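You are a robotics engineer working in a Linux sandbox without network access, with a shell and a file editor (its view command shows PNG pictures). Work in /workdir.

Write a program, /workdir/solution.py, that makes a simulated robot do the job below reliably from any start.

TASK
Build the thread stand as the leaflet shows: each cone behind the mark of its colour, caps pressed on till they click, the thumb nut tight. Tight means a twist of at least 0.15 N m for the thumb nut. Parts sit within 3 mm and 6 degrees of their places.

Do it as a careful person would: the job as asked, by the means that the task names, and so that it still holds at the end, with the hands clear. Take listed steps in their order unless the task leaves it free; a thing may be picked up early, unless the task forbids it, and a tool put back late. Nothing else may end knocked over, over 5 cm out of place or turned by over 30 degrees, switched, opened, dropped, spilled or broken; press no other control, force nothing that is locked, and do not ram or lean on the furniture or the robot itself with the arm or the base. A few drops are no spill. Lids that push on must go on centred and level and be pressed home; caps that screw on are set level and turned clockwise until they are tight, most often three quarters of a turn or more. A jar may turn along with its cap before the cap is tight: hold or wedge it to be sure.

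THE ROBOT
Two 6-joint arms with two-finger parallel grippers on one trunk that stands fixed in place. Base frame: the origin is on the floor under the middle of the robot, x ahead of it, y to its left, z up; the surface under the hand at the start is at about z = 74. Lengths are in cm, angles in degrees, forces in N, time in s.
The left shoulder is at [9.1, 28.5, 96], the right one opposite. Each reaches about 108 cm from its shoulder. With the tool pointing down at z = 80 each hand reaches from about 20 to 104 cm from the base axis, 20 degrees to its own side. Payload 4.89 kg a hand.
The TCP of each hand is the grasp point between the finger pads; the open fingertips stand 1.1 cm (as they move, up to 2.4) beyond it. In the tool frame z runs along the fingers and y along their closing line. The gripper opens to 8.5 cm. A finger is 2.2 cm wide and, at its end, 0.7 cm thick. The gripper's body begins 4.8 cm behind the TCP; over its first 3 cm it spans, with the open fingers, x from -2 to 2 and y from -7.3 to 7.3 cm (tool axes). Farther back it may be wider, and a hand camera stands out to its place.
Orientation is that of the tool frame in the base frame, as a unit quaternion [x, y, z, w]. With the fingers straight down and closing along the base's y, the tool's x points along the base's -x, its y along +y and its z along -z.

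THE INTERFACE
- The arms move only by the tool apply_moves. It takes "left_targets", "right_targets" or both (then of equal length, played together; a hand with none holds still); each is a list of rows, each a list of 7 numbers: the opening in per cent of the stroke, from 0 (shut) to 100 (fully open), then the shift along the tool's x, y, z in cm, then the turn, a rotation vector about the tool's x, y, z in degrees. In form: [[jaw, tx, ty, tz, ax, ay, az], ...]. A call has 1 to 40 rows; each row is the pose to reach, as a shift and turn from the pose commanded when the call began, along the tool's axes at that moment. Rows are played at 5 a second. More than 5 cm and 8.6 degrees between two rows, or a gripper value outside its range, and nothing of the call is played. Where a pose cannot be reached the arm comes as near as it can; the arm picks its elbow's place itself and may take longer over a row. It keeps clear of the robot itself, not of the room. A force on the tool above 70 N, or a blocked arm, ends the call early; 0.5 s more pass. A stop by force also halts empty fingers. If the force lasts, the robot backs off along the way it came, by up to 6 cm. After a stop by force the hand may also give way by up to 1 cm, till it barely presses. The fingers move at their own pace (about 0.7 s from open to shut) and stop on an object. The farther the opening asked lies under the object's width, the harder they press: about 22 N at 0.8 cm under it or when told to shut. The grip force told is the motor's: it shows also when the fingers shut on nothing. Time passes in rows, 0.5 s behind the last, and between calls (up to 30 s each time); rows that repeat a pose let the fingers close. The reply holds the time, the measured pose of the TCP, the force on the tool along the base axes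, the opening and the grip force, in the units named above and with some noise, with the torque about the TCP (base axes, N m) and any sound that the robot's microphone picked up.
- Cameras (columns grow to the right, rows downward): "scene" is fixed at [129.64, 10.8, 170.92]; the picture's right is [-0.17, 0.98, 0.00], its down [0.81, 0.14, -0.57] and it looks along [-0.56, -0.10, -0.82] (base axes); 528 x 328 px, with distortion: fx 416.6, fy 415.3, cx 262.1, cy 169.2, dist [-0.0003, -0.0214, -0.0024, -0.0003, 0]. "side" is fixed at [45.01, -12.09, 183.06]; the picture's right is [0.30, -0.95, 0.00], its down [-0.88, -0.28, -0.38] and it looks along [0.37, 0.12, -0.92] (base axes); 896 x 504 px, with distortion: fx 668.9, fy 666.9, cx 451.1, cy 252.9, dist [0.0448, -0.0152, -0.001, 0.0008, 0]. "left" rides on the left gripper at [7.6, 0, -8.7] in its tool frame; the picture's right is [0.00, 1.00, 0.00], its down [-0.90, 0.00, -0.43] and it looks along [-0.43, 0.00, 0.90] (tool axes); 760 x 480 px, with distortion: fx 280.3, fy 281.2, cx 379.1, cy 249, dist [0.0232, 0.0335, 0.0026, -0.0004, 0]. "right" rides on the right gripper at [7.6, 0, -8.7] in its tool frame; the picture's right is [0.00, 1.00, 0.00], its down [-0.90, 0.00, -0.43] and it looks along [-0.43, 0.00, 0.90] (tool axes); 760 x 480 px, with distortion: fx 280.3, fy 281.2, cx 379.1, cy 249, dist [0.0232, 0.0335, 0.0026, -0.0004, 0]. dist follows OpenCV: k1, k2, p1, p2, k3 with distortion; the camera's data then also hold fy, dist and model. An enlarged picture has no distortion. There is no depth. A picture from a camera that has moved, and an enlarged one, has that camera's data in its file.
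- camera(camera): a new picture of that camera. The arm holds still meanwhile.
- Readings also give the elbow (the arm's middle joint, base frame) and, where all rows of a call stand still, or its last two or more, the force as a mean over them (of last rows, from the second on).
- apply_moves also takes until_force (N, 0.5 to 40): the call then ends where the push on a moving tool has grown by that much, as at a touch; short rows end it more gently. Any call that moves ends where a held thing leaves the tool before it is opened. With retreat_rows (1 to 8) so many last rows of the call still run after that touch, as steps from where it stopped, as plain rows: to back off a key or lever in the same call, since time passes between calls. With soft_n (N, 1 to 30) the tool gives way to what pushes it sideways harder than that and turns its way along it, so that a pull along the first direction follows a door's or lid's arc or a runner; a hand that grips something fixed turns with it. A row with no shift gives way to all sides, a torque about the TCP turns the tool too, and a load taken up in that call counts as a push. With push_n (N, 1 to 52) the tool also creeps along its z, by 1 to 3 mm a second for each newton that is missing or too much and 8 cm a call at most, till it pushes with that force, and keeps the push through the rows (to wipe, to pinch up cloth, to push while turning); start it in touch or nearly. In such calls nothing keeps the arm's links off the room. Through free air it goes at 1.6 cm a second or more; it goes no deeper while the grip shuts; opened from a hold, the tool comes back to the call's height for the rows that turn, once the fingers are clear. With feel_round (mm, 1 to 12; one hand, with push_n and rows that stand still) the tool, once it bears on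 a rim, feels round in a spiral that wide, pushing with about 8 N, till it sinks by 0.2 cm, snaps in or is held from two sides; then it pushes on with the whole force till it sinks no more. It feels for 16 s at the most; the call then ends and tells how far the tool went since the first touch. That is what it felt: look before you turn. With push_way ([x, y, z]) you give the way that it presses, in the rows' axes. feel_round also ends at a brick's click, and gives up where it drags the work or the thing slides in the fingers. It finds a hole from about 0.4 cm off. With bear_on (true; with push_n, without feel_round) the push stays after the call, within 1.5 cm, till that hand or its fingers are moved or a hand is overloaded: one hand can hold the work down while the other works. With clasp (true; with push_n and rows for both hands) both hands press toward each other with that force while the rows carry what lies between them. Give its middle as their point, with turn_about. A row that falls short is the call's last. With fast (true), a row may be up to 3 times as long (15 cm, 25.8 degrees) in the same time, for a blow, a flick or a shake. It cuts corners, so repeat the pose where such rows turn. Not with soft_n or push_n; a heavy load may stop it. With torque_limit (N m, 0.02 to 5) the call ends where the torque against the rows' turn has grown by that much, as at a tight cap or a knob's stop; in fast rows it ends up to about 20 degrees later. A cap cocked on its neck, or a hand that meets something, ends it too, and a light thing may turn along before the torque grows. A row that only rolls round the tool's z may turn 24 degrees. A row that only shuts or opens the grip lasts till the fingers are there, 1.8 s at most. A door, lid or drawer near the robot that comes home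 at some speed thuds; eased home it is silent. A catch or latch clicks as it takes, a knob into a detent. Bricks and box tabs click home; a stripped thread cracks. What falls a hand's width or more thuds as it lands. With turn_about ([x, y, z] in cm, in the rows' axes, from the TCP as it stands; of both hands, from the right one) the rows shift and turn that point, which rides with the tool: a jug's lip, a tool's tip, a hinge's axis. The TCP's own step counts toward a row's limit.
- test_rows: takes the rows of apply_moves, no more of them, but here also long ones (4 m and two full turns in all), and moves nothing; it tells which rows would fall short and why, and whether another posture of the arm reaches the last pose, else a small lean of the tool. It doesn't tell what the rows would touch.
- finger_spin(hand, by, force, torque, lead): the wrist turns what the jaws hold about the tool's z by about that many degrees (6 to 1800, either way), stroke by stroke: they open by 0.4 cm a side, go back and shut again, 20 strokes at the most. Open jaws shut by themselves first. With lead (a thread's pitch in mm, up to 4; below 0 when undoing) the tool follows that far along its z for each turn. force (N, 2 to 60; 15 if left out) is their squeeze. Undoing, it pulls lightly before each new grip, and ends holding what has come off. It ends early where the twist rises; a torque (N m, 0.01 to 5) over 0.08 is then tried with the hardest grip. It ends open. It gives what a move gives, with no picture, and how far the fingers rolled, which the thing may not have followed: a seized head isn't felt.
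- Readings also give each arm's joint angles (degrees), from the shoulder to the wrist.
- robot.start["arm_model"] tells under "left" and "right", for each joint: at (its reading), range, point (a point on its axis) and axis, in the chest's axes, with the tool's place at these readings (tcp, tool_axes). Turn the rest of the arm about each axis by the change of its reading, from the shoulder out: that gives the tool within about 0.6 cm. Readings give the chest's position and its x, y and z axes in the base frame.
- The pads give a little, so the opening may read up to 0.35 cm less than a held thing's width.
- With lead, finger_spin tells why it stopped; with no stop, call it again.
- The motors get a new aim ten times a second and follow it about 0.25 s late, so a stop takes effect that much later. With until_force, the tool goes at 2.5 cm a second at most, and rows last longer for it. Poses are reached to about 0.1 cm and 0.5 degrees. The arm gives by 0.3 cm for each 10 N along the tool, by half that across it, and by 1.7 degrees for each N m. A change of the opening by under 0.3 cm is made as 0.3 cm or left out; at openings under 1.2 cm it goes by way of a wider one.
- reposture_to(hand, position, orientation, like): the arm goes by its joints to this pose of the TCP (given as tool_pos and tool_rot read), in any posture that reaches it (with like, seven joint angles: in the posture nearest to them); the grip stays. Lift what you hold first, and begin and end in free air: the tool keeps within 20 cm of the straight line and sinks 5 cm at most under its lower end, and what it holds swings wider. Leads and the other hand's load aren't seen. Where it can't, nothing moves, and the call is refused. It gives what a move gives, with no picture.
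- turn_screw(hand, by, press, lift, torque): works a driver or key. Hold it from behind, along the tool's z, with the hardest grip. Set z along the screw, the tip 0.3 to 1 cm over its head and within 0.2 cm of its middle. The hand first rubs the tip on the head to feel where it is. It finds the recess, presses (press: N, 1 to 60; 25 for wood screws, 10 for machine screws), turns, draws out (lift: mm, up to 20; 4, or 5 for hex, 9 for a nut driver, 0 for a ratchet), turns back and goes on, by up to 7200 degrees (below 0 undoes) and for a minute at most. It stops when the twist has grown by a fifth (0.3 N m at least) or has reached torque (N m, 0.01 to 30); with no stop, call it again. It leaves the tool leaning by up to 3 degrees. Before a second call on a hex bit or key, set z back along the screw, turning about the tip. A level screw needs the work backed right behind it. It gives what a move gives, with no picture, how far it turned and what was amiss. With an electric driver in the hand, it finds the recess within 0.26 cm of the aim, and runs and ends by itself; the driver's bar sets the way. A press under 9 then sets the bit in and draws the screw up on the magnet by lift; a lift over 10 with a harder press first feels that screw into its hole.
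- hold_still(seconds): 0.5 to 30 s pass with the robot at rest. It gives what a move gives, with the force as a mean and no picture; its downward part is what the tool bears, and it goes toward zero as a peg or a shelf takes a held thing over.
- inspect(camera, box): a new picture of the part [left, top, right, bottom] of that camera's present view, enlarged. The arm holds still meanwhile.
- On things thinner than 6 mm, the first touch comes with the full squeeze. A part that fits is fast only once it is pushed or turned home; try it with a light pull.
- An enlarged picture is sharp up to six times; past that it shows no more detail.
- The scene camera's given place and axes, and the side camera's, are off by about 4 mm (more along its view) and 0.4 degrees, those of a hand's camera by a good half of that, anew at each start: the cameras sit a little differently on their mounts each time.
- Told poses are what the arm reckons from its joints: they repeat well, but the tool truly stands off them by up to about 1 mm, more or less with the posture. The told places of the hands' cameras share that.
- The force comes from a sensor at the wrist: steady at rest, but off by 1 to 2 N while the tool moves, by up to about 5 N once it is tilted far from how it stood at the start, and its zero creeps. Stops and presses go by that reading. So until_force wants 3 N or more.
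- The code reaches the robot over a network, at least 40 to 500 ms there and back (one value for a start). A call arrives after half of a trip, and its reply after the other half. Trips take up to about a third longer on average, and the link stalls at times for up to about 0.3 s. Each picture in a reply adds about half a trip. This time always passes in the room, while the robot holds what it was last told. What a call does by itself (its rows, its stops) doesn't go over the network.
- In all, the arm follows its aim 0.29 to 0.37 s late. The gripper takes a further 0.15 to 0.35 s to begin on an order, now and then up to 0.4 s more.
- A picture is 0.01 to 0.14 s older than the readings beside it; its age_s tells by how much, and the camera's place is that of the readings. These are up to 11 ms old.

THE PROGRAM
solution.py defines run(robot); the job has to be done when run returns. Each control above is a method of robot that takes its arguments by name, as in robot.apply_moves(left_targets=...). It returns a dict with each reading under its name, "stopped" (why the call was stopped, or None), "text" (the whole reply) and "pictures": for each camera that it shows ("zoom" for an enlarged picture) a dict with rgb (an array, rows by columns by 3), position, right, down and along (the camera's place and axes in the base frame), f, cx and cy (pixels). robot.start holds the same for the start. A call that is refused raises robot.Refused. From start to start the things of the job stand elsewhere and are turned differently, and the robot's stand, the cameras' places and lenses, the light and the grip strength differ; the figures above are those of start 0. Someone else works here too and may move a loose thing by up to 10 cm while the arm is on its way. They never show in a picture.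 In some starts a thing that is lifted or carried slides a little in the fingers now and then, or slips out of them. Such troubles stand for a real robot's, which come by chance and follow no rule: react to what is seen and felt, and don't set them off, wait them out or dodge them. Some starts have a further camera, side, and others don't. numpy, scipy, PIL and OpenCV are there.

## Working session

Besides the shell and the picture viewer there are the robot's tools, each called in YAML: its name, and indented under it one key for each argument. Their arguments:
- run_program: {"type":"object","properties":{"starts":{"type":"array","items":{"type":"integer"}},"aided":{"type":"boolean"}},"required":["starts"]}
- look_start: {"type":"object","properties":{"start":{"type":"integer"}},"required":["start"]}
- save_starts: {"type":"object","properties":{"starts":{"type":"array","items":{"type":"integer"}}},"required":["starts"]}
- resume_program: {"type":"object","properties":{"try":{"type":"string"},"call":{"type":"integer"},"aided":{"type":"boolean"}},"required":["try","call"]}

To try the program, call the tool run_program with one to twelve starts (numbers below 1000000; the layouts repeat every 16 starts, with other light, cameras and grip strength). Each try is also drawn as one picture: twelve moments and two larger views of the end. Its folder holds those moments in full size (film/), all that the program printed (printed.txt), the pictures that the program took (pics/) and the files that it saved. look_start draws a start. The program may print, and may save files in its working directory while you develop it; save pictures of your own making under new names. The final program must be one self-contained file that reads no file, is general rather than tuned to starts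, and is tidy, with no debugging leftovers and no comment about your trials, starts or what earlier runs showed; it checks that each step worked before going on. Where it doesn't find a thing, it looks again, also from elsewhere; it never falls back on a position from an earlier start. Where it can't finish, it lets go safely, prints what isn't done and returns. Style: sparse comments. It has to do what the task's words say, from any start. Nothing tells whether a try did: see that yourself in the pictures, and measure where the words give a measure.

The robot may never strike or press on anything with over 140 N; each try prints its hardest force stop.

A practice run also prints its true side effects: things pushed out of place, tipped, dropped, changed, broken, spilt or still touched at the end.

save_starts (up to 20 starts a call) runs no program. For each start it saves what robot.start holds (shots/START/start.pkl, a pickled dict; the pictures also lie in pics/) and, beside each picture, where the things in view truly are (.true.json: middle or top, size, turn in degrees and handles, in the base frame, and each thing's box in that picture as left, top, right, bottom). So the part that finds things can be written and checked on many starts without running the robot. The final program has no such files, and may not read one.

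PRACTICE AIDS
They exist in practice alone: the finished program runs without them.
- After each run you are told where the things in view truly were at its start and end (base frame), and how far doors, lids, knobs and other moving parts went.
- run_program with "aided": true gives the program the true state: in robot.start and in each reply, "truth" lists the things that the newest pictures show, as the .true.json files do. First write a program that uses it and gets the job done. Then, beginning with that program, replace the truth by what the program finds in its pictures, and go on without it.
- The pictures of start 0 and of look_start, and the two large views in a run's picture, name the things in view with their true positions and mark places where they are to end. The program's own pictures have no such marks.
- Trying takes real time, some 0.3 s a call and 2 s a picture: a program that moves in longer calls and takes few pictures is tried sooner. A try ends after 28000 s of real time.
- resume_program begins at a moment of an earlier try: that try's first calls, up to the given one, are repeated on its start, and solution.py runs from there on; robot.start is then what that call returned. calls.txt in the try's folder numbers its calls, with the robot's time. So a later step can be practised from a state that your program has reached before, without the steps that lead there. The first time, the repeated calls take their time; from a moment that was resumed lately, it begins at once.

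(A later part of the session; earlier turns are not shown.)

View /workdir/v/a.png

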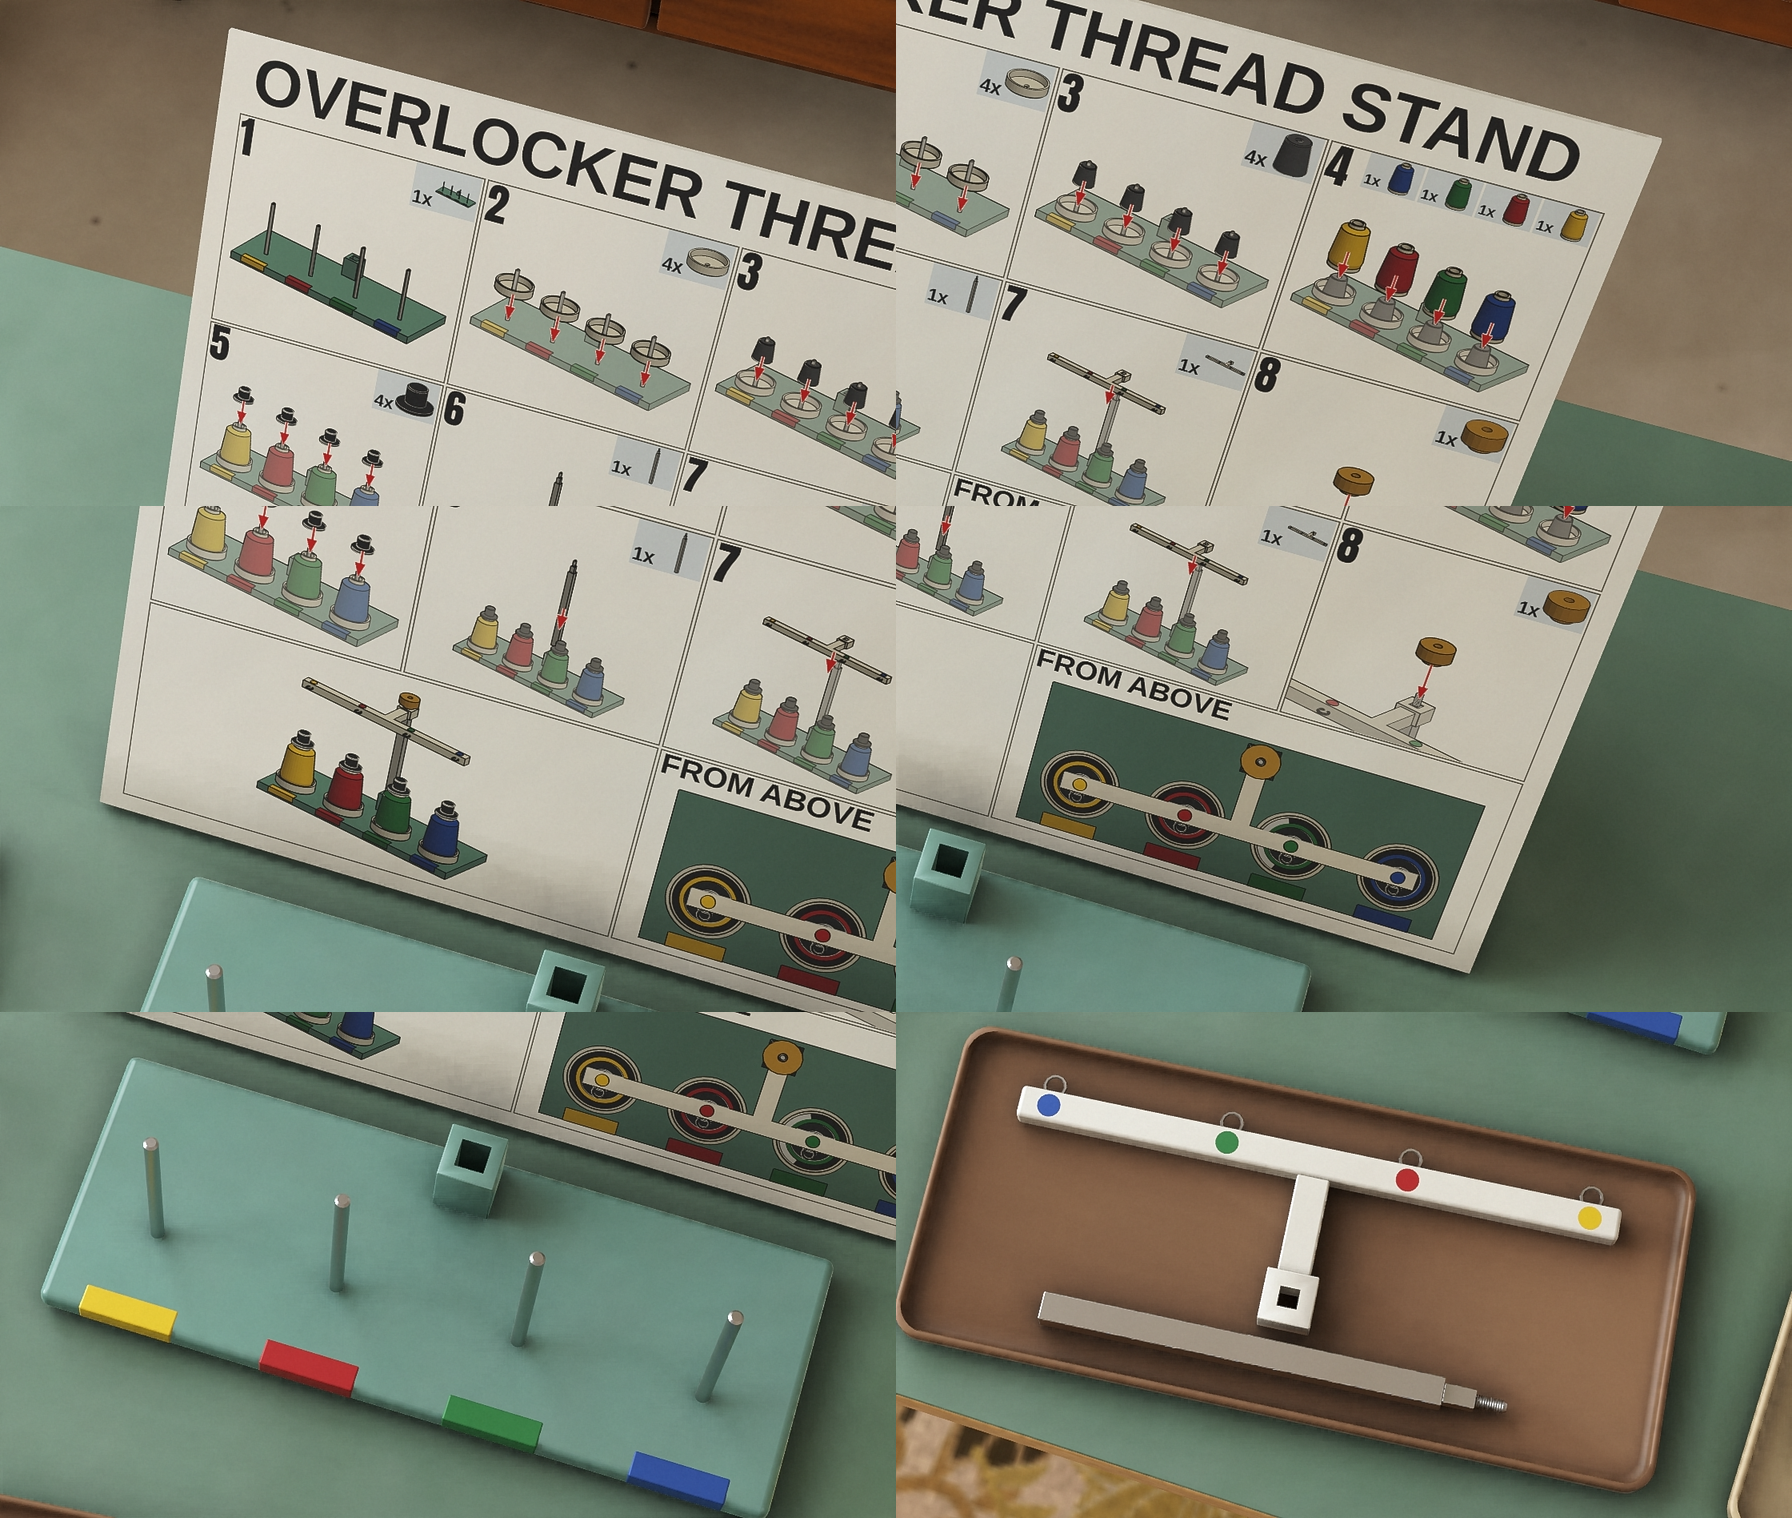

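View /workdir/v/b.png

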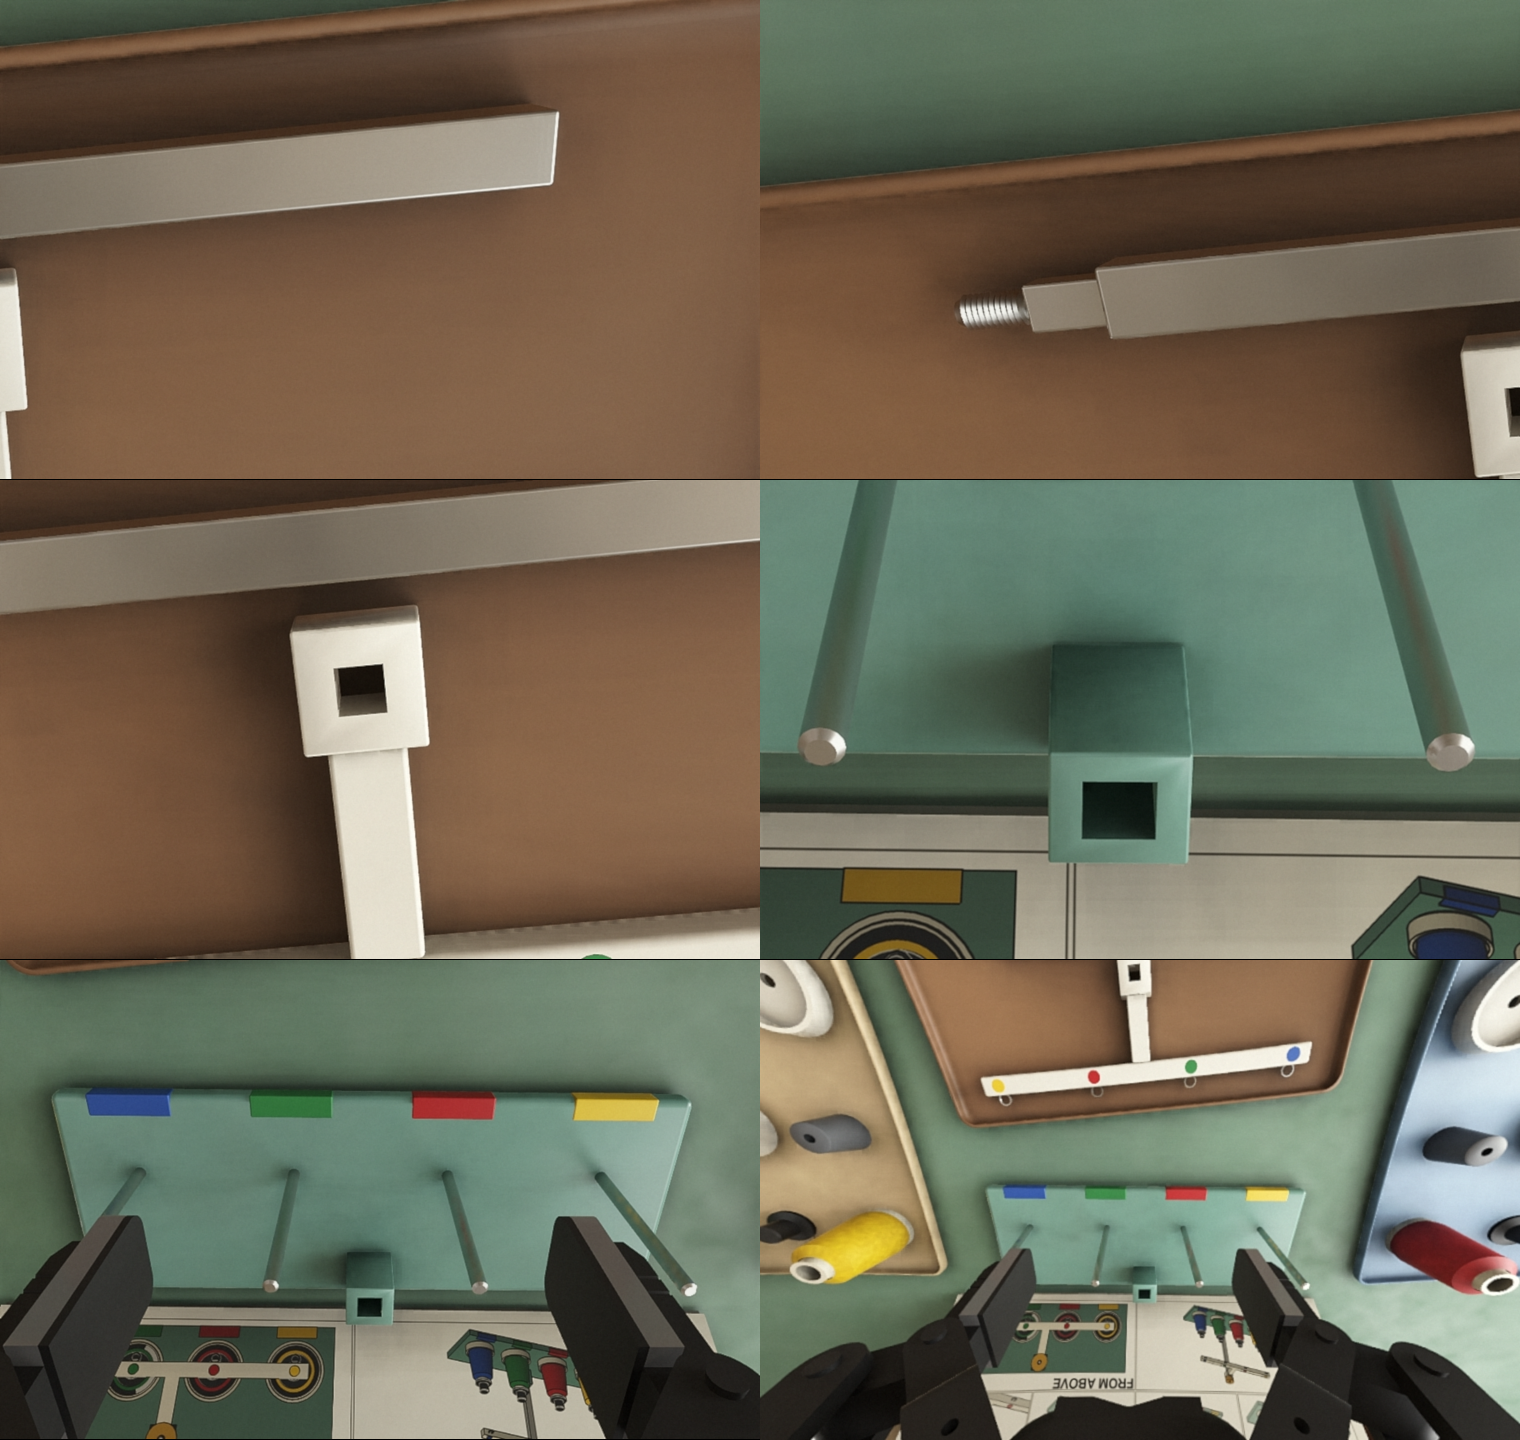

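View /workdir/v/c.png

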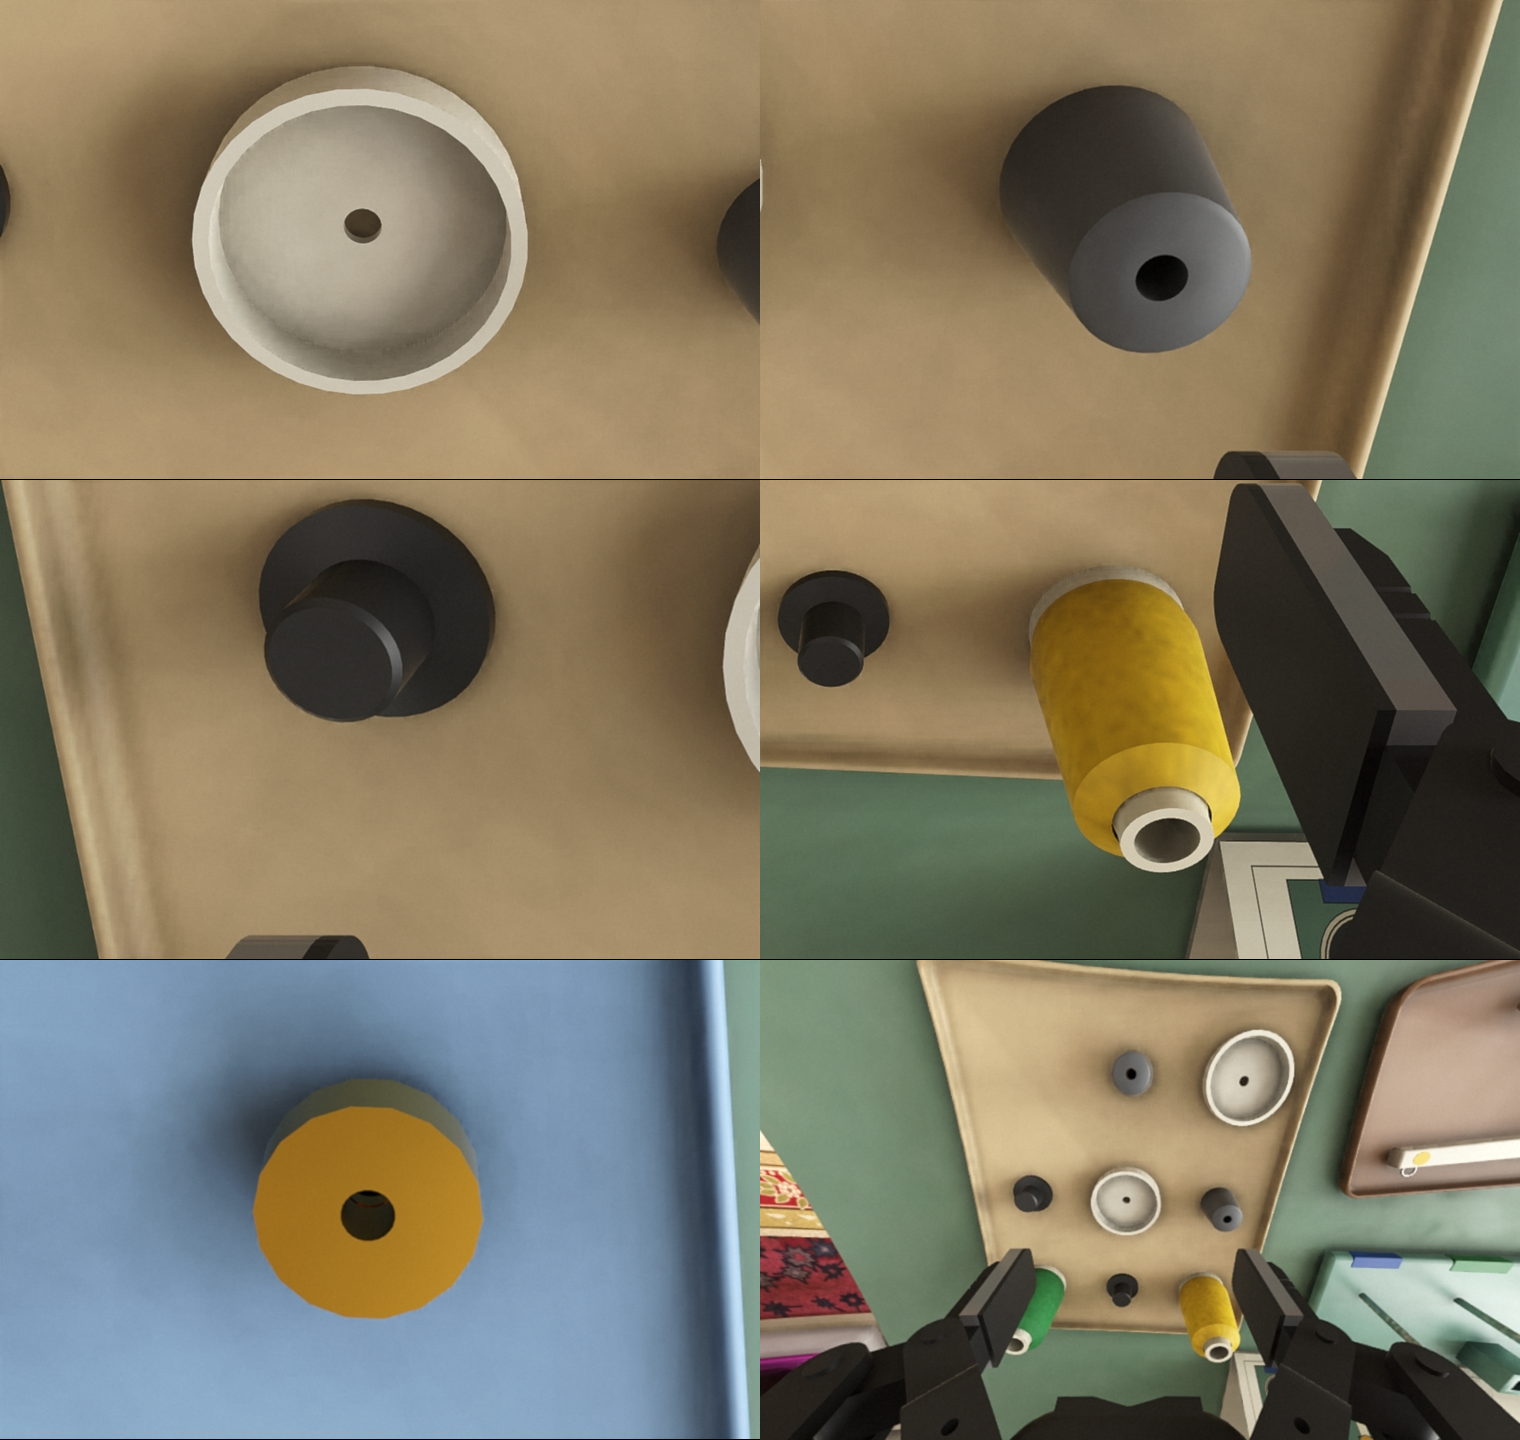

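```bash
cd /workdir
cat > geo0.py <<'EOF'
import pickle, numpy as np
o=pickle.load(open('runs/002_start0/out.pkl','rb'))
def ray(p,u,v):
    d=p['along']+(u-p['cx'])/p['f']*p['right']+(v-p['cy'])/p['f']*p['down']; return p['position'],d/np.linalg.norm(d)
def hit(p,u,v,z):
    c,d=ray(p,u,v); return c+d*(z-c[2])/d[2]
def tri(*rs):
    A=0;b=0
    for c,d in rs:
        M=np.eye(3)-np.outer(d,d); A=A+M; b=b+M@c
    return np.linalg.solve(A,b)
np.set_printoptions(precision=2,suppress=True)
b=o['base']
pins=[hit(b,u,v-1012,84.1) for u,v in ((151,1142),(343,1200),(537,1257),(736,1317))]
print('pins',pins,np.linalg.norm(np.diff(pins,axis=0),axis=1))
s=o['socket']
print('pins r',hit(s,822-760,750-480,84.1),hit(s,1451-760,756-480,84.1))
print('pin dia',np.linalg.norm(hit(s,799-760,746-480,84.0)-hit(s,845-760,746-480,84.0)),'flat',np.linalg.norm(hit(s,807-760,750-480,84.1)-hit(s,837-760,750-480,84.1)))
print('socket tri',tri(ray(b,473,1157-1012),ray(s,1119-760,811-480)))
print('pin tri',tri(ray(b,343,1200-1012),ray(s,1451-760,756-480)))
print('pinfoot tri',tri(ray(b,336,1289-1012),ray(o['pins'],446,1175-960)))
for z in (77.8,78,78.2):
  print('socket',z,[hit(s,u-760,v-480,z) for u,v in ((1083,782),(1157,783),(1155,838),(1082,838),(1051,754),(1191,755),(1188,863),(1049,861))])
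print('sock foot',hit(s,1054-760,644-480,75.2),hit(s,1183-760,645-480,75.2))
p=o['pins']
print('marks',[hit(p,u,v-960,75.25) for u,v in ((87,1116),(170,1116),(250,1117),(331,1117),(413,1118),(494,1118),(575,1120),(656,1120),(250,1096))])
print('base corners',[hit(p,u,v-960,75.2) for u,v in ((53,1094),(690,1098))])
m=o['mastL'];print('mast foot',hit(m,558,112,75.6),hit(m,552,183,75.6))
m=o['mastR'];print('mast shoulder',hit(m,1097-760,268,75.6),hit(m,1112-760,338,75.6),'tenon',hit(m,1023-760,287,75.4),hit(m,1032-760,331,75.4),'stud',hit(m,956-760,312,75.0),hit(m,990-760,295,75.0),hit(m,992-760,326,75.0))
h=o['hub'];print('hub',[hit(h,u,v-480,75.8) for u,v in ((290,630),(418,619),(429,745),(304,756),(334,668),(384,664),(387,712),(339,716))],'arm',hit(h,329,756-480,75.6),hit(h,408,750-480,75.6))
g=o['guide'];print('guide',[hit(g,u-896,v-1012,75.6) for u,v in ((1023,1086),(1018,1114),(1621,1210),(1616,1240),(1048,1105),(1227,1142),(1407,1180),(1589,1218),(1289,1298),(1297,1175))])
c=o['cup'];print('cup',hit(c,193,240,75.8),hit(c,528,240,75.8),hit(c,210,240,75.8),hit(c,511,240,75.8),'hole',hit(c,344,226,74.6),hit(c,382,226,74.6),hit(c,363,209,74.6))
c=o['holder'];print('holder',hit(c,1070-760,280,77.4),hit(c,1251-760,262,77.4),'hole',hit(c,1136-760,280,77.4),hit(c,1188-760,275,77.4))
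c=o['cap'];print('cap',hit(c,265,650-480,76.3),hit(c,403,668-480,76.3),'flange',hit(c,260,600-480,74.7),hit(c,495,615-480,74.7))
c=o['cone'];print('cone',hit(c,1119-760,836-480,81.4),hit(c,1214-760,828-480,81.4),hit(c,1134-760,836-480,81.4),hit(c,1200-760,828-480,81.4))
c=o['nut'];print('nut',hit(c,254,1213-960,75.4),hit(c,483,1213-960,75.4),hit(c,341,1215-960,75.4),hit(c,395,1215-960,75.4),hit(c,368,1106-960,75.4),hit(c,368,1078-960,74.4))
l=o['leaf1'];print('leaf tl',ray(l,231,29)); l2=o['leaf3']; print('leaf bl',hit(l2,101,802-506,74.2),'br',hit(o['leaf4'],1470-896,972-506,74.2))
import json
from PIL import Image
st=pickle.load(open('shots/0/start.pkl','rb'))['pictures']['scene']
print('leaf tl',tri(ray(l,231,29),ray(st,302,303)),'tr',tri(ray(o['leaf2'],1661-896,138),ray(st,57,294)))
EOF
python3 geo0.py
python3 -c "
import json,pickle,numpy as np
for s in range(16):
    st=pickle.load(open(f'shots/{s}/start.pkl','rb'))
    t={a['name']:a for a in json.load(open(f'shots/{s}/pics/000_right.true.json'))['things']}
    print(s,[(k[:6],t[k]['centre'][:2],t[k]['yaw']) for k in ('thread stand base','thread guide','blue overlocker cone','green overlocker cone') if k in t],st['arm_model']['left']['point'][0],'side' in st['pictures'])
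"
```

```text
pins [array([88.55,  5.52, 84.1 ]), array([88.44, -2.32, 84.1 ]), array([ 88.41, -10.08,  84.1 ]), array([ 88.31, -17.92,  84.1 ])] [7.84 7.76 7.84]
pins r [ 88.5  -10.27  84.1 ] [88.6  -2.46 84.1 ]
pin dia 0.5736981923213766 flat 0.3723910698519348
socket tri [94.13 -6.39 78.97]
pin tri [88.41 -2.42 84.28]
pinfoot tri [88.02 -2.56 76.31]
socket 77.8 [array([94.54, -7.07, 77.8 ]), array([94.56, -5.79, 77.8 ]), array([95.8 , -5.81, 77.8 ]), array([95.8 , -7.09, 77.8 ]), array([93.92, -7.61, 77.8 ]), array([93.95, -5.22, 77.8 ]), array([96.38, -5.21, 77.8 ]), array([96.33, -7.68, 77.8 ])]
socket 78 [array([94.36, -7.07, 78.  ]), array([94.39, -5.8 , 78.  ]), array([95.61, -5.81, 78.  ]), array([95.61, -7.09, 78.  ]), array([93.75, -7.61, 78.  ]), array([93.78, -5.23, 78.  ]), array([96.19, -5.23, 78.  ]), array([96.14, -7.67, 78.  ])]
socket 78.2 [array([94.19, -7.07, 78.2 ]), array([94.21, -5.81, 78.2 ]), array([95.43, -5.82, 78.2 ]), array([95.43, -7.09, 78.2 ]), array([93.58, -7.6 , 78.2 ]), array([93.61, -5.25, 78.2 ]), array([96.  , -5.24, 78.2 ]), array([95.95, -7.66, 78.2 ])]
sock foot [93.57 -7.61 75.2 ] [93.59 -5.23 75.2 ]
marks [array([ 85.36, -20.3 ,  75.25]), array([ 85.36, -16.23,  75.25]), array([ 85.42, -12.32,  75.25]), array([85.43, -8.35, 75.25]), array([85.49, -4.32, 75.25]), array([85.5 , -0.35, 75.25]), array([85.61,  3.64, 75.25]), array([85.62,  7.61, 75.25]), array([ 84.32, -12.22,  75.25])]
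base corners [array([ 84.22, -21.73,  75.2 ]), array([84.48,  9.02, 75.2 ])]
mast foot [64.38  2.31 75.6 ] [65.48  2.41 75.6 ]
mast shoulder [ 65.88 -14.53  75.6 ] [ 67.03 -14.45  75.6 ] tenon [ 66.21 -15.89  75.4 ] [ 66.94 -15.86  75.4 ] stud [ 66.7  -17.27  75.  ] [ 66.41 -16.63  75.  ] [ 66.94 -16.69  75.  ]
hub [array([67.2 , -8.54, 75.8 ]), array([67.03, -6.38, 75.8 ]), array([69.21, -6.17, 75.8 ]), array([69.41, -8.36, 75.8 ]), array([67.85, -7.81, 75.8 ]), array([67.79, -6.95, 75.8 ]), array([68.62, -6.9 , 75.8 ]), array([68.69, -7.74, 75.8 ])] arm [69.47 -7.93 75.6 ] [69.36 -6.53 75.6 ]
guide [array([73.44,  6.38, 75.6 ]), array([72.2 ,  6.17, 75.6 ]), array([ 75.95, -19.47,  75.6 ]), array([ 74.64, -19.59,  75.6 ]), array([72.97,  5.07, 75.6 ]), array([73.73, -2.73, 75.6 ]), array([ 74.46, -10.51,  75.6 ]), array([ 75.21, -18.27,  75.6 ]), array([68.13, -7.23, 75.6 ]), array([73.26, -6.  , 75.6 ])]
cup [ 78.83 -42.96  75.8 ] [ 78.84 -37.27  75.8 ] [ 78.83 -42.67  75.8 ] [ 78.84 -37.56  75.8 ] hole [ 79.1  -40.47  74.6 ] [ 79.1  -39.79  74.6 ] [ 78.77 -40.12  74.6 ]
holder [ 79.54 -33.41  77.4 ] [ 79.28 -31.12  77.4 ] hole [ 79.54 -32.56  77.4 ] [ 79.47 -31.9   77.4 ]
cap [ 78.36 -48.9   76.3 ] [ 78.62 -47.12  76.3 ] flange [ 78.29 -49.6   74.7 ] [ 78.53 -46.33  74.7 ]
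cone [ 88.96 -33.93  81.4 ] [ 88.7  -31.83  81.4 ] [ 88.96 -33.59  81.4 ] [ 88.7  -32.14  81.4 ]
nut [69.12 33.02 75.4 ] [69.12 35.85 75.4 ] [69.15 34.09 75.4 ] [69.15 34.76 75.4 ] [67.74 34.45 75.4 ] [67.71 34.42 74.4 ]
leaf tl (array([ 45.01, -12.09, 183.06]), array([ 0.62,  0.23, -0.75]))
leaf bl [98.56 13.95 74.2 ] br [ 98.08 -28.21  74.2 ]
leaf tl [109.09  12.76 105.78] tr [113.02 -28.02 100.39]
0 [('thread', [90.4, -6.1], -91.0), ('thread', [71.7, -6.8], 95.0), ('blue o', [88.2, 37.1], -82.0), ('green ', [88.3, -48.3], -93.0)] [6.0, 42.0, 0.0] True
1 [('thread', [87.8, -5.4], -91.0), ('thread', [73.5, -6.0], 90.0), ('blue o', [90.6, 32.4], -90.0), ('green ', [88.4, -45.0], -92.0)] [6.0, 42.0, 0.0] True
2 [('thread', [87.8, -16.2], -89.0), ('thread', [72.5, -15.4], 92.0), ('blue o', [88.4, 24.7], -87.0), ('green ', [87.3, -57.9], -99.0)] [6.0, 42.0, 0.0] True
3 [('thread', [92.8, -11.7], -93.0), ('thread', [76.7, -13.7], 89.0), ('blue o', [94.2, 30.8], -92.0), ('green ', [95.9, -52.7], -88.0)] [6.0, 42.0, 0.0] True
4 [('thread', [89.1, -0.7], -94.0), ('thread', [72.7, -0.5], 94.0), ('blue o', [90.8, 40.2], -97.0), ('green ', [87.3, -43.3], -94.0)] [6.0, 42.0, 0.0] True
5 [('thread', [89.3, -1.4], -85.0), ('thread', [73.3, 0.1], 89.0), ('blue o', [90.1, 39.1], -98.0), ('green ', [88.5, -41.3], -92.0)] [6.0, 42.0, 0.0] True
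6 [('thread', [87.6, -6.4], -91.0), ('thread', [71.5, -4.9], 85.0), ('blue o', [89.6, 34.9], -94.0), ('green ', [87.9, -45.4], -94.0)] [6.0, 42.0, 0.0] True
7 [('thread', [90.0, -11.5], -90.0), ('thread', [71.5, -11.4], 95.0), ('blue o', [86.9, 29.9], -87.0), ('green ', [88.5, -51.0], -87.0)] [6.0, 42.0, 0.0] True
8 [('thread', [89.0, -6.0], -90.0), ('thread', [71.8, -5.1], 90.0), ('blue o', [87.1, 36.7], -82.0), ('green ', [90.6, -44.4], -90.0)] [6.0, 42.0, 0.0] True
9 [('thread', [89.0, -6.0], -90.0), ('thread', [71.7, -7.6], 95.0), ('blue o', [87.8, 32.3], -89.0), ('green ', [89.0, -46.3], -89.0)] [6.0, 42.0, 0.0] True
10 [('thread', [88.5, -1.3], -87.0), ('thread', [72.2, -4.1], 88.0), ('blue o', [89.1, 40.0], -84.0), ('green ', [89.1, -44.0], -90.0)] [6.0, 42.0, 0.0] True
11 [('thread', [88.8, -6.6], -90.0), ('thread', [72.3, -3.6], 92.0), ('blue o', [88.2, 35.4], -89.0), ('green ', [89.2, -46.9], -83.0)] [6.0, 42.0, 0.0] True
12 [('thread', [92.8, -5.6], -89.0), ('thread', [77.5, -7.8], 93.0), ('blue o', [95.0, 33.4], -93.0), ('green ', [95.5, -48.5], -85.0)] [6.0, 42.0, 0.0] True
13 [('thread', [87.5, 4.0], -90.0), ('thread', [72.6, 1.5], 89.0), ('blue o', [88.4, 44.3], -91.0), ('green ', [88.1, -38.9], -94.0)] [6.0, 42.0, 0.0] True
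14 [('thread', [89.0, -6.0], -90.0), ('thread', [72.3, -5.2], 95.0), ('blue o', [90.4, 35.0], -95.0), ('green ', [89.1, -46.0], -86.0)] [6.0, 42.0, 0.0] True
15 [('thread', [87.8, -1.1], -91.0), ('thread', [71.4, 1.3], 93.0), ('blue o', [88.9, 41.3], -89.0), ('green ', [90.8, -39.5], -86.0)] [6.0, 42.0, 0.0] True
```

```bash
cd /workdir; cat > kin0.py <<'EOF'
import numpy as np, pickle
from scipy.spatial.transform import Rotation as Rot
def frame(head,tilt,flip=True):
    h=np.radians(head);t=np.radians(tilt)
    f=np.array([np.cos(h),np.sin(h),0]);up=np.array([0,0,1.])
    z=f*np.sin(t)-up*np.cos(t); x=f*np.cos(t)+up*np.sin(t)
    if not flip: x=-x
    return np.c_[x,np.cross(z,x),z]
def ik(side,p,R):
    s=1 if side=='left' else -1
    a=R[:,2];W=np.array(p)-24.2*a-np.array([6,42*s,96])
    rho=np.hypot(*W[:2]);pan=np.arctan2(W[1],W[0])+s*np.arcsin(13.4/rho)
    n=np.array([-np.sin(pan),np.cos(pan),0]);r=np.array([np.cos(pan),np.sin(pan),0])
    u=np.cross(a,n);u/=np.linalg.norm(u)
    V=W-10*u;D=np.hypot(V@r,V[2])
    q7=np.degrees(np.arctan2(np.cross(-u,R[:,0])@a,-u@R[:,0]))
    return D,np.degrees(pan),np.degrees(np.arccos(a@n)),q7
if __name__=='__main__':
  for s in (0,1):
    st=pickle.load(open(f'shots/{s}/start.pkl','rb'))
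    for side in ('left','right'):
        print(ik(side,st[side+'_tool_pos'],Rot.from_quat(st[side+'_tool_rot']).as_matrix()),st[side+'_joint angles'])
  for name,side,p in (('pin2 s3','left',(91,-7.8,77.5)),('pin2 s2','left',(85.8,-12.3,77.5)),('pin1 s4','right',(88,11,81)),('pin1 s13','right',(85.5,15.7,81)),('pin4 s0','left',(88.2,-17.8,81)),('pin4 s3','left',(90.2,-23.3,81)),('pin3 s13','right',(85.5,0,77.5)),('cone','left',(95,17,80)),('nut s12','right',(97.2,-5.6,97)),('nut s12','left',(97.2,-5.6,97)),('nut s2','left',(92.2,-16.2,97)),('nut s2','right',(92.2,-16.2,97)),('nut s13','right',(92,4,97))):
    print(name,side,p)
    for tilt in (0,20,30,40,50,60):
        print('  ',tilt,' '.join('%4.0f/%4.0f'%(ik(side,p,frame(h,tilt))[0],ik(side,p,frame(h,tilt))[3]) for h in range(-75,76,15)))
EOF
python3 kin0.py
```

```text
(np.float64(62.12931783845879), np.float64(12.835828231876807), np.float64(90.1372714361324), np.float64(12.950316571819949)) [-12.9, 15.0, 0.0, 81.1, 96.1, 89.9, -12.9]
(np.float64(62.81375963175866), np.float64(14.396020563012682), np.float64(90.0), np.float64(14.396020563012682)) [14.4, 13.1, 0.0, 79.6, 92.7, 90.0, 14.4]
(np.float64(56.11569986740351), np.float64(-0.5054795952131939), np.float64(90.11357600072407), np.float64(-0.5055941689307031)) [0.5, 4.8, 0.0, 93.3, 98.2, 89.9, 0.5]
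(np.float64(53.44403054383617), np.float64(13.12258354459799), np.float64(90.0), np.float64(13.237175065426992)) [13.2, 4.9, 0.0, 98.4, 103.2, 90.0, 13.2]
pin2 s3 left (91, -7.8, 77.5)
   0   88/-128   88/-143   88/-158   88/-173   88/ 172   88/ 157   88/ 142   88/ 127   88/ 112   88/  97   88/  82
   20   82/-125   81/-141   80/-157   80/-172   80/ 172   81/ 157   82/ 141   84/ 125   86/ 109   88/  93   90/  77
   30   80/-125   78/-142   77/-158   77/-173   77/ 173   78/ 157   80/ 142   83/ 125   85/ 108   88/  90   92/  73
   40   78/-126   76/-144   75/-159   74/-173   75/ 173   77/ 159   79/ 144   82/ 127   85/ 108   89/  88   93/  69
   50   77/-129   75/-147   73/-161   73/-174   74/ 174   76/ 161   78/ 147   81/ 129   85/ 108   90/  85   95/  63
   60   77/-135   75/-152   73/-165   73/-175   74/ 175   76/ 165   79/ 152   82/ 135   85/ 110   90/  81   96/  55
pin2 s2 left (85.8, -12.3, 77.5)
   0   86/-131   86/-146   86/-161   86/-176   86/ 169   86/ 154   86/ 139   86/ 124   86/ 109   86/  94   86/  79
   20   80/-129   79/-145   78/-161   78/-176   78/ 168   79/ 153   81/ 137   82/ 121   84/ 105   87/  89   89/  73
   30   77/-129   76/-146   75/-161   75/-176   75/ 169   77/ 154   79/ 138   81/ 121   84/ 103   87/  86   91/  69
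   40   75/-131   73/-147   73/-163   73/-177   73/ 170   75/ 155   78/ 139   81/ 122   84/ 102   88/  83   92/  65
   50   74/-134   72/-151   71/-165   71/-177   72/ 171   74/ 158   77/ 143   80/ 124   84/ 102   89/  79   94/  58
   60   74/-139   72/-156   71/-168   71/-178   72/ 173   75/ 162   78/ 148   81/ 129   85/ 103   90/  73   96/  50
pin1 s4 right (88, 11, 81)
   0   87/ -80   87/ -95   87/-110   87/-125   87/-140   87/-155   87/-170   87/ 175   87/ 160   87/ 145   87/ 130
   20   90/ -74   88/ -90   86/-106   84/-122   82/-138   80/-154   79/-170   79/ 175   79/ 159   80/ 144   81/ 128
   30   92/ -71   88/ -88   85/-105   82/-122   80/-139   78/-155   76/-170   76/ 175   76/ 160   77/ 144   79/ 128
   40   93/ -66   89/ -85   85/-104   81/-123   78/-141   76/-157   74/-171   73/ 175   74/ 161   75/ 146   77/ 129
   50   95/ -60   89/ -81   85/-104   81/-126   78/-144   75/-159   73/-172   72/ 176   72/ 164   73/ 149   75/ 132
   60   97/ -52   90/ -76   85/-105   81/-131   78/-150   75/-163   73/-174   71/ 177   72/ 167   73/ 154   75/ 138
pin1 s13 right (85.5, 15.7, 81)
   0   88/ -77   88/ -92   88/-107   88/-122   88/-137   88/-152   88/-167   88/ 178   88/ 163   88/ 148   88/ 133
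   20   91/ -71   89/ -87   87/-103   85/-119   83/-135   81/-151   80/-166   80/ 178   80/ 163   80/ 147   81/ 131
   30   93/ -67   90/ -84   86/-101   83/-119   81/-136   79/-152   77/-167   77/ 178   76/ 163   77/ 148   79/ 131
   40   95/ -63   90/ -81   86/-100   83/-120   79/-137   77/-153   75/-168   74/ 178   74/ 164   75/ 150   77/ 133
   50   96/ -56   91/ -76   86/ -99   82/-122   79/-141   76/-156   74/-169   73/ 179   72/ 166   73/ 153   75/ 136
   60   99/ -48   92/ -70   86/ -99   83/-127   79/-147   76/-161   74/-171   72/ 179   72/ 169   73/ 157   75/ 142
pin4 s0 left (88.2, -17.8, 81)
   0   91/-133   91/-148   91/-163   91/-178   91/ 167   91/ 152   91/ 137   91/ 122   91/ 107   91/  92   91/  77
   20   85/-132   84/-147   83/-163   83/-178   84/ 166   85/ 151   86/ 135   88/ 119   90/ 103   92/  87   95/  71
   30   82/-132   81/-148   80/-164   80/-178   81/ 167   82/ 151   84/ 136   87/ 119   90/ 101   93/  84   96/  67
   40   80/-134   78/-150   77/-165   78/-179   79/ 168   80/ 153   83/ 137   86/ 120   90/ 100   94/  81   98/  63
   50   79/-137   77/-153   76/-167   76/-179   77/ 169   79/ 156   82/ 141   86/ 122   90/  99   95/  76  100/  56
   60   79/-143   77/-158   76/-169   76/-179   77/ 171   80/ 160   83/ 147   86/ 127   90/  99   96/  70  102/  48
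pin4 s3 left (90.2, -23.3, 81)
   0   96/-136   96/-151   96/-166   96/ 179   96/ 164   96/ 149   96/ 134   96/ 119   96/ 104   96/  89   96/  74
   20   90/-134   89/-150   88/-165   88/ 179   89/ 164   90/ 149   91/ 133   93/ 117   95/ 101   97/  85  100/  69
   30   87/-135   86/-151   85/-166   85/ 179   86/ 165   87/ 149   89/ 133   92/ 117   95/  99   98/  82  102/  65
   40   85/-137   83/-152   82/-167   83/ 179   84/ 166   86/ 151   88/ 135   91/ 117   95/  98   99/  79  103/  61
   50   84/-140   82/-156   81/-169   81/ 180   82/ 168   85/ 155   88/ 139   91/ 120   95/  97  100/  74  105/  54
   60   83/-146   81/-160   80/-171   81/ 180   82/ 170   85/ 159   88/ 145   91/ 124   95/  96  101/  68  108/  46
pin3 s13 right (85.5, 0, 77.5)
   0   79/ -86   79/-101   79/-116   79/-131   79/-146   79/-161   79/-176   79/ 169   79/ 154   79/ 139   79/ 124
   20   81/ -80   79/ -96   77/-112   75/-128   73/-144   72/-160   71/-176   71/ 169   71/ 153   72/ 137   74/ 121
   30   83/ -76   79/ -93   76/-111   74/-128   71/-145   69/-161   68/-176   68/ 169   68/ 154   70/ 138   71/ 121
   40   84/ -72   80/ -91   76/-111   73/-130   70/-147   68/-162   66/-176   66/ 170   66/ 155   67/ 139   70/ 121
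   50   85/ -66   80/ -88   76/-112   72/-133   69/-150   67/-164   65/-177   64/ 171   65/ 158   66/ 143   69/ 123
   60   87/ -58   81/ -85   76/-114   73/-138   70/-155   67/-167   65/-177   64/ 173   65/ 162   66/ 148   69/ 128
cone left (95, 17, 80)
   0   82/-112   82/-127   82/-142   82/-157   82/-172   82/ 173   82/ 158   82/ 143   82/ 128   82/ 113   82/  98
   20   78/-108   76/-125   75/-141   74/-157   74/-172   74/ 172   75/ 157   76/ 141   78/ 125   80/ 109   82/  93
   30   76/-107   74/-125   72/-141   71/-157   71/-172   71/ 173   72/ 157   74/ 142   77/ 125   79/ 108   83/  90
   40   75/-106   72/-126   70/-143   68/-159   68/-173   69/ 173   70/ 159   73/ 143   76/ 126   79/ 107   83/  87
   50   74/-106   70/-128   68/-146   67/-161   67/-174   68/ 174   69/ 161   72/ 147   75/ 129   79/ 107   84/  84
   60   73/-108   70/-133   68/-151   67/-164   66/-175   67/ 175   70/ 165   73/ 152   76/ 134   79/ 109   84/  79
nut s12 right (97.2, -5.6, 97)
   0   91/ -91   91/-106   91/-121   91/-136   91/-151   91/-166   91/ 179   91/ 164   91/ 149   91/ 134   91/ 119
   20   92/ -86   89/-102   87/-118   85/-134   84/-150   83/-166   82/ 179   82/ 163   83/ 148   84/ 132   86/ 116
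   30   92/ -83   89/-100   86/-118   83/-135   81/-151   79/-166   78/ 179   78/ 164   79/ 149   81/ 132   83/ 115
   40   93/ -80   88/ -99   84/-119   81/-137   78/-153   76/-167   75/ 179   75/ 165   76/ 150   78/ 134   81/ 116
   50   93/ -75   88/ -98   83/-121   80/-140   76/-156   74/-169   73/ 179   73/ 167   74/ 153   76/ 137   79/ 117
   60   94/ -69   87/ -98   83/-125   79/-146   76/-160   73/-171   71/ 179   71/ 169   72/ 158   75/ 143   78/ 121
nut s12 left (97.2, -5.6, 97)
   0   95/-125   95/-140   95/-155   95/-170   95/ 175   95/ 160   95/ 145   95/ 130   95/ 115   95/ 100   95/  85
   20   89/-123   88/-139   87/-154   87/-170   87/ 175   88/ 159   89/ 144   91/ 128   93/ 112   95/  96   97/  80
   30   87/-123   85/-139   83/-155   83/-170   83/ 175   84/ 160   86/ 145   89/ 128   91/ 111   95/  94   98/  77
   40   84/-124   82/-141   80/-157   80/-171   80/ 175   82/ 162   84/ 147   87/ 130   90/ 111   95/  92   99/  73
   50   82/-127   80/-145   78/-159   77/-172   78/ 176   80/ 164   82/ 150   86/ 133   89/ 113   94/  89  100/  67
   60   81/-132   78/-150   77/-163   76/-174   77/ 177   79/ 167   82/ 155   85/ 139   89/ 116   94/  86  101/  60
nut s2 left (92.2, -16.2, 97)
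   0   96/-132   96/-147   96/-162   96/-177   96/ 168   96/ 153   96/ 138   96/ 123   96/ 108   96/  93   96/  78
   20   90/-130   89/-146   88/-161   88/-177   88/ 168   89/ 153   91/ 137   93/ 121   95/ 105   97/  89   99/  73
   30   87/-130   85/-146   84/-162   84/-177   85/ 169   86/ 153   88/ 138   91/ 121   94/ 104   97/  86  101/  69
   40   84/-132   82/-148   81/-163   81/-177   82/ 169   84/ 155   86/ 140   89/ 122   93/ 103   98/  83  102/  65
   50   82/-135   80/-152   79/-165   79/-177   80/ 171   82/ 158   85/ 143   88/ 125   93/ 103   98/  80  103/  59
   60   81/-141   79/-156   77/-168   77/-178   78/ 173   81/ 162   84/ 149   88/ 130   92/ 104   98/  74  105/  51
nut s2 right (92.2, -16.2, 97)
   0   83/ -97   83/-112   83/-127   83/-142   83/-157   83/-172   83/ 173   83/ 158   83/ 143   83/ 128   83/ 113
   20   83/ -92   81/-108   79/-124   77/-140   75/-156   74/-172   74/ 173   74/ 157   75/ 141   76/ 125   78/ 109
   30   83/ -89   80/-107   77/-124   74/-141   72/-157   71/-172   70/ 173   70/ 158   72/ 142   73/ 125   76/ 108
   40   83/ -86   79/-106   75/-125   72/-142   69/-158   68/-172   67/ 174   67/ 159   68/ 144   71/ 126   74/ 107
   50   83/ -82   78/-106   74/-128   70/-146   67/-161   65/-173   64/ 174   65/ 162   66/ 147   69/ 129   72/ 107
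   60   84/ -77   78/-107   73/-133   70/-151   66/-164   64/-175   63/ 175   63/ 165   65/ 152   67/ 134   71/ 108
nut s13 right (92, 4, 97)
   0   90/ -85   90/-100   90/-115   90/-130   90/-145   90/-160   90/-175   90/ 170   90/ 155   90/ 140   90/ 125
   20   92/ -79   90/ -95   88/-111   85/-127   84/-143   82/-159   82/-175   81/ 170   82/ 154   83/ 139   84/ 123
   30   93/ -76   90/ -93   86/-111   83/-128   81/-144   79/-160   78/-175   78/ 170   78/ 155   79/ 139   81/ 123
   40   94/ -72   89/ -91   85/-110   82/-129   79/-146   76/-161   75/-175   74/ 171   75/ 157   76/ 141   79/ 124
   50   95/ -66   89/ -88   84/-111   80/-132   77/-149   74/-163   73/-176   72/ 172   72/ 159   74/ 144   77/ 126
   60   96/ -58   89/ -85   84/-114   80/-138   76/-154   73/-167   71/-177   70/ 174   71/ 163   73/ 150   76/ 131
```

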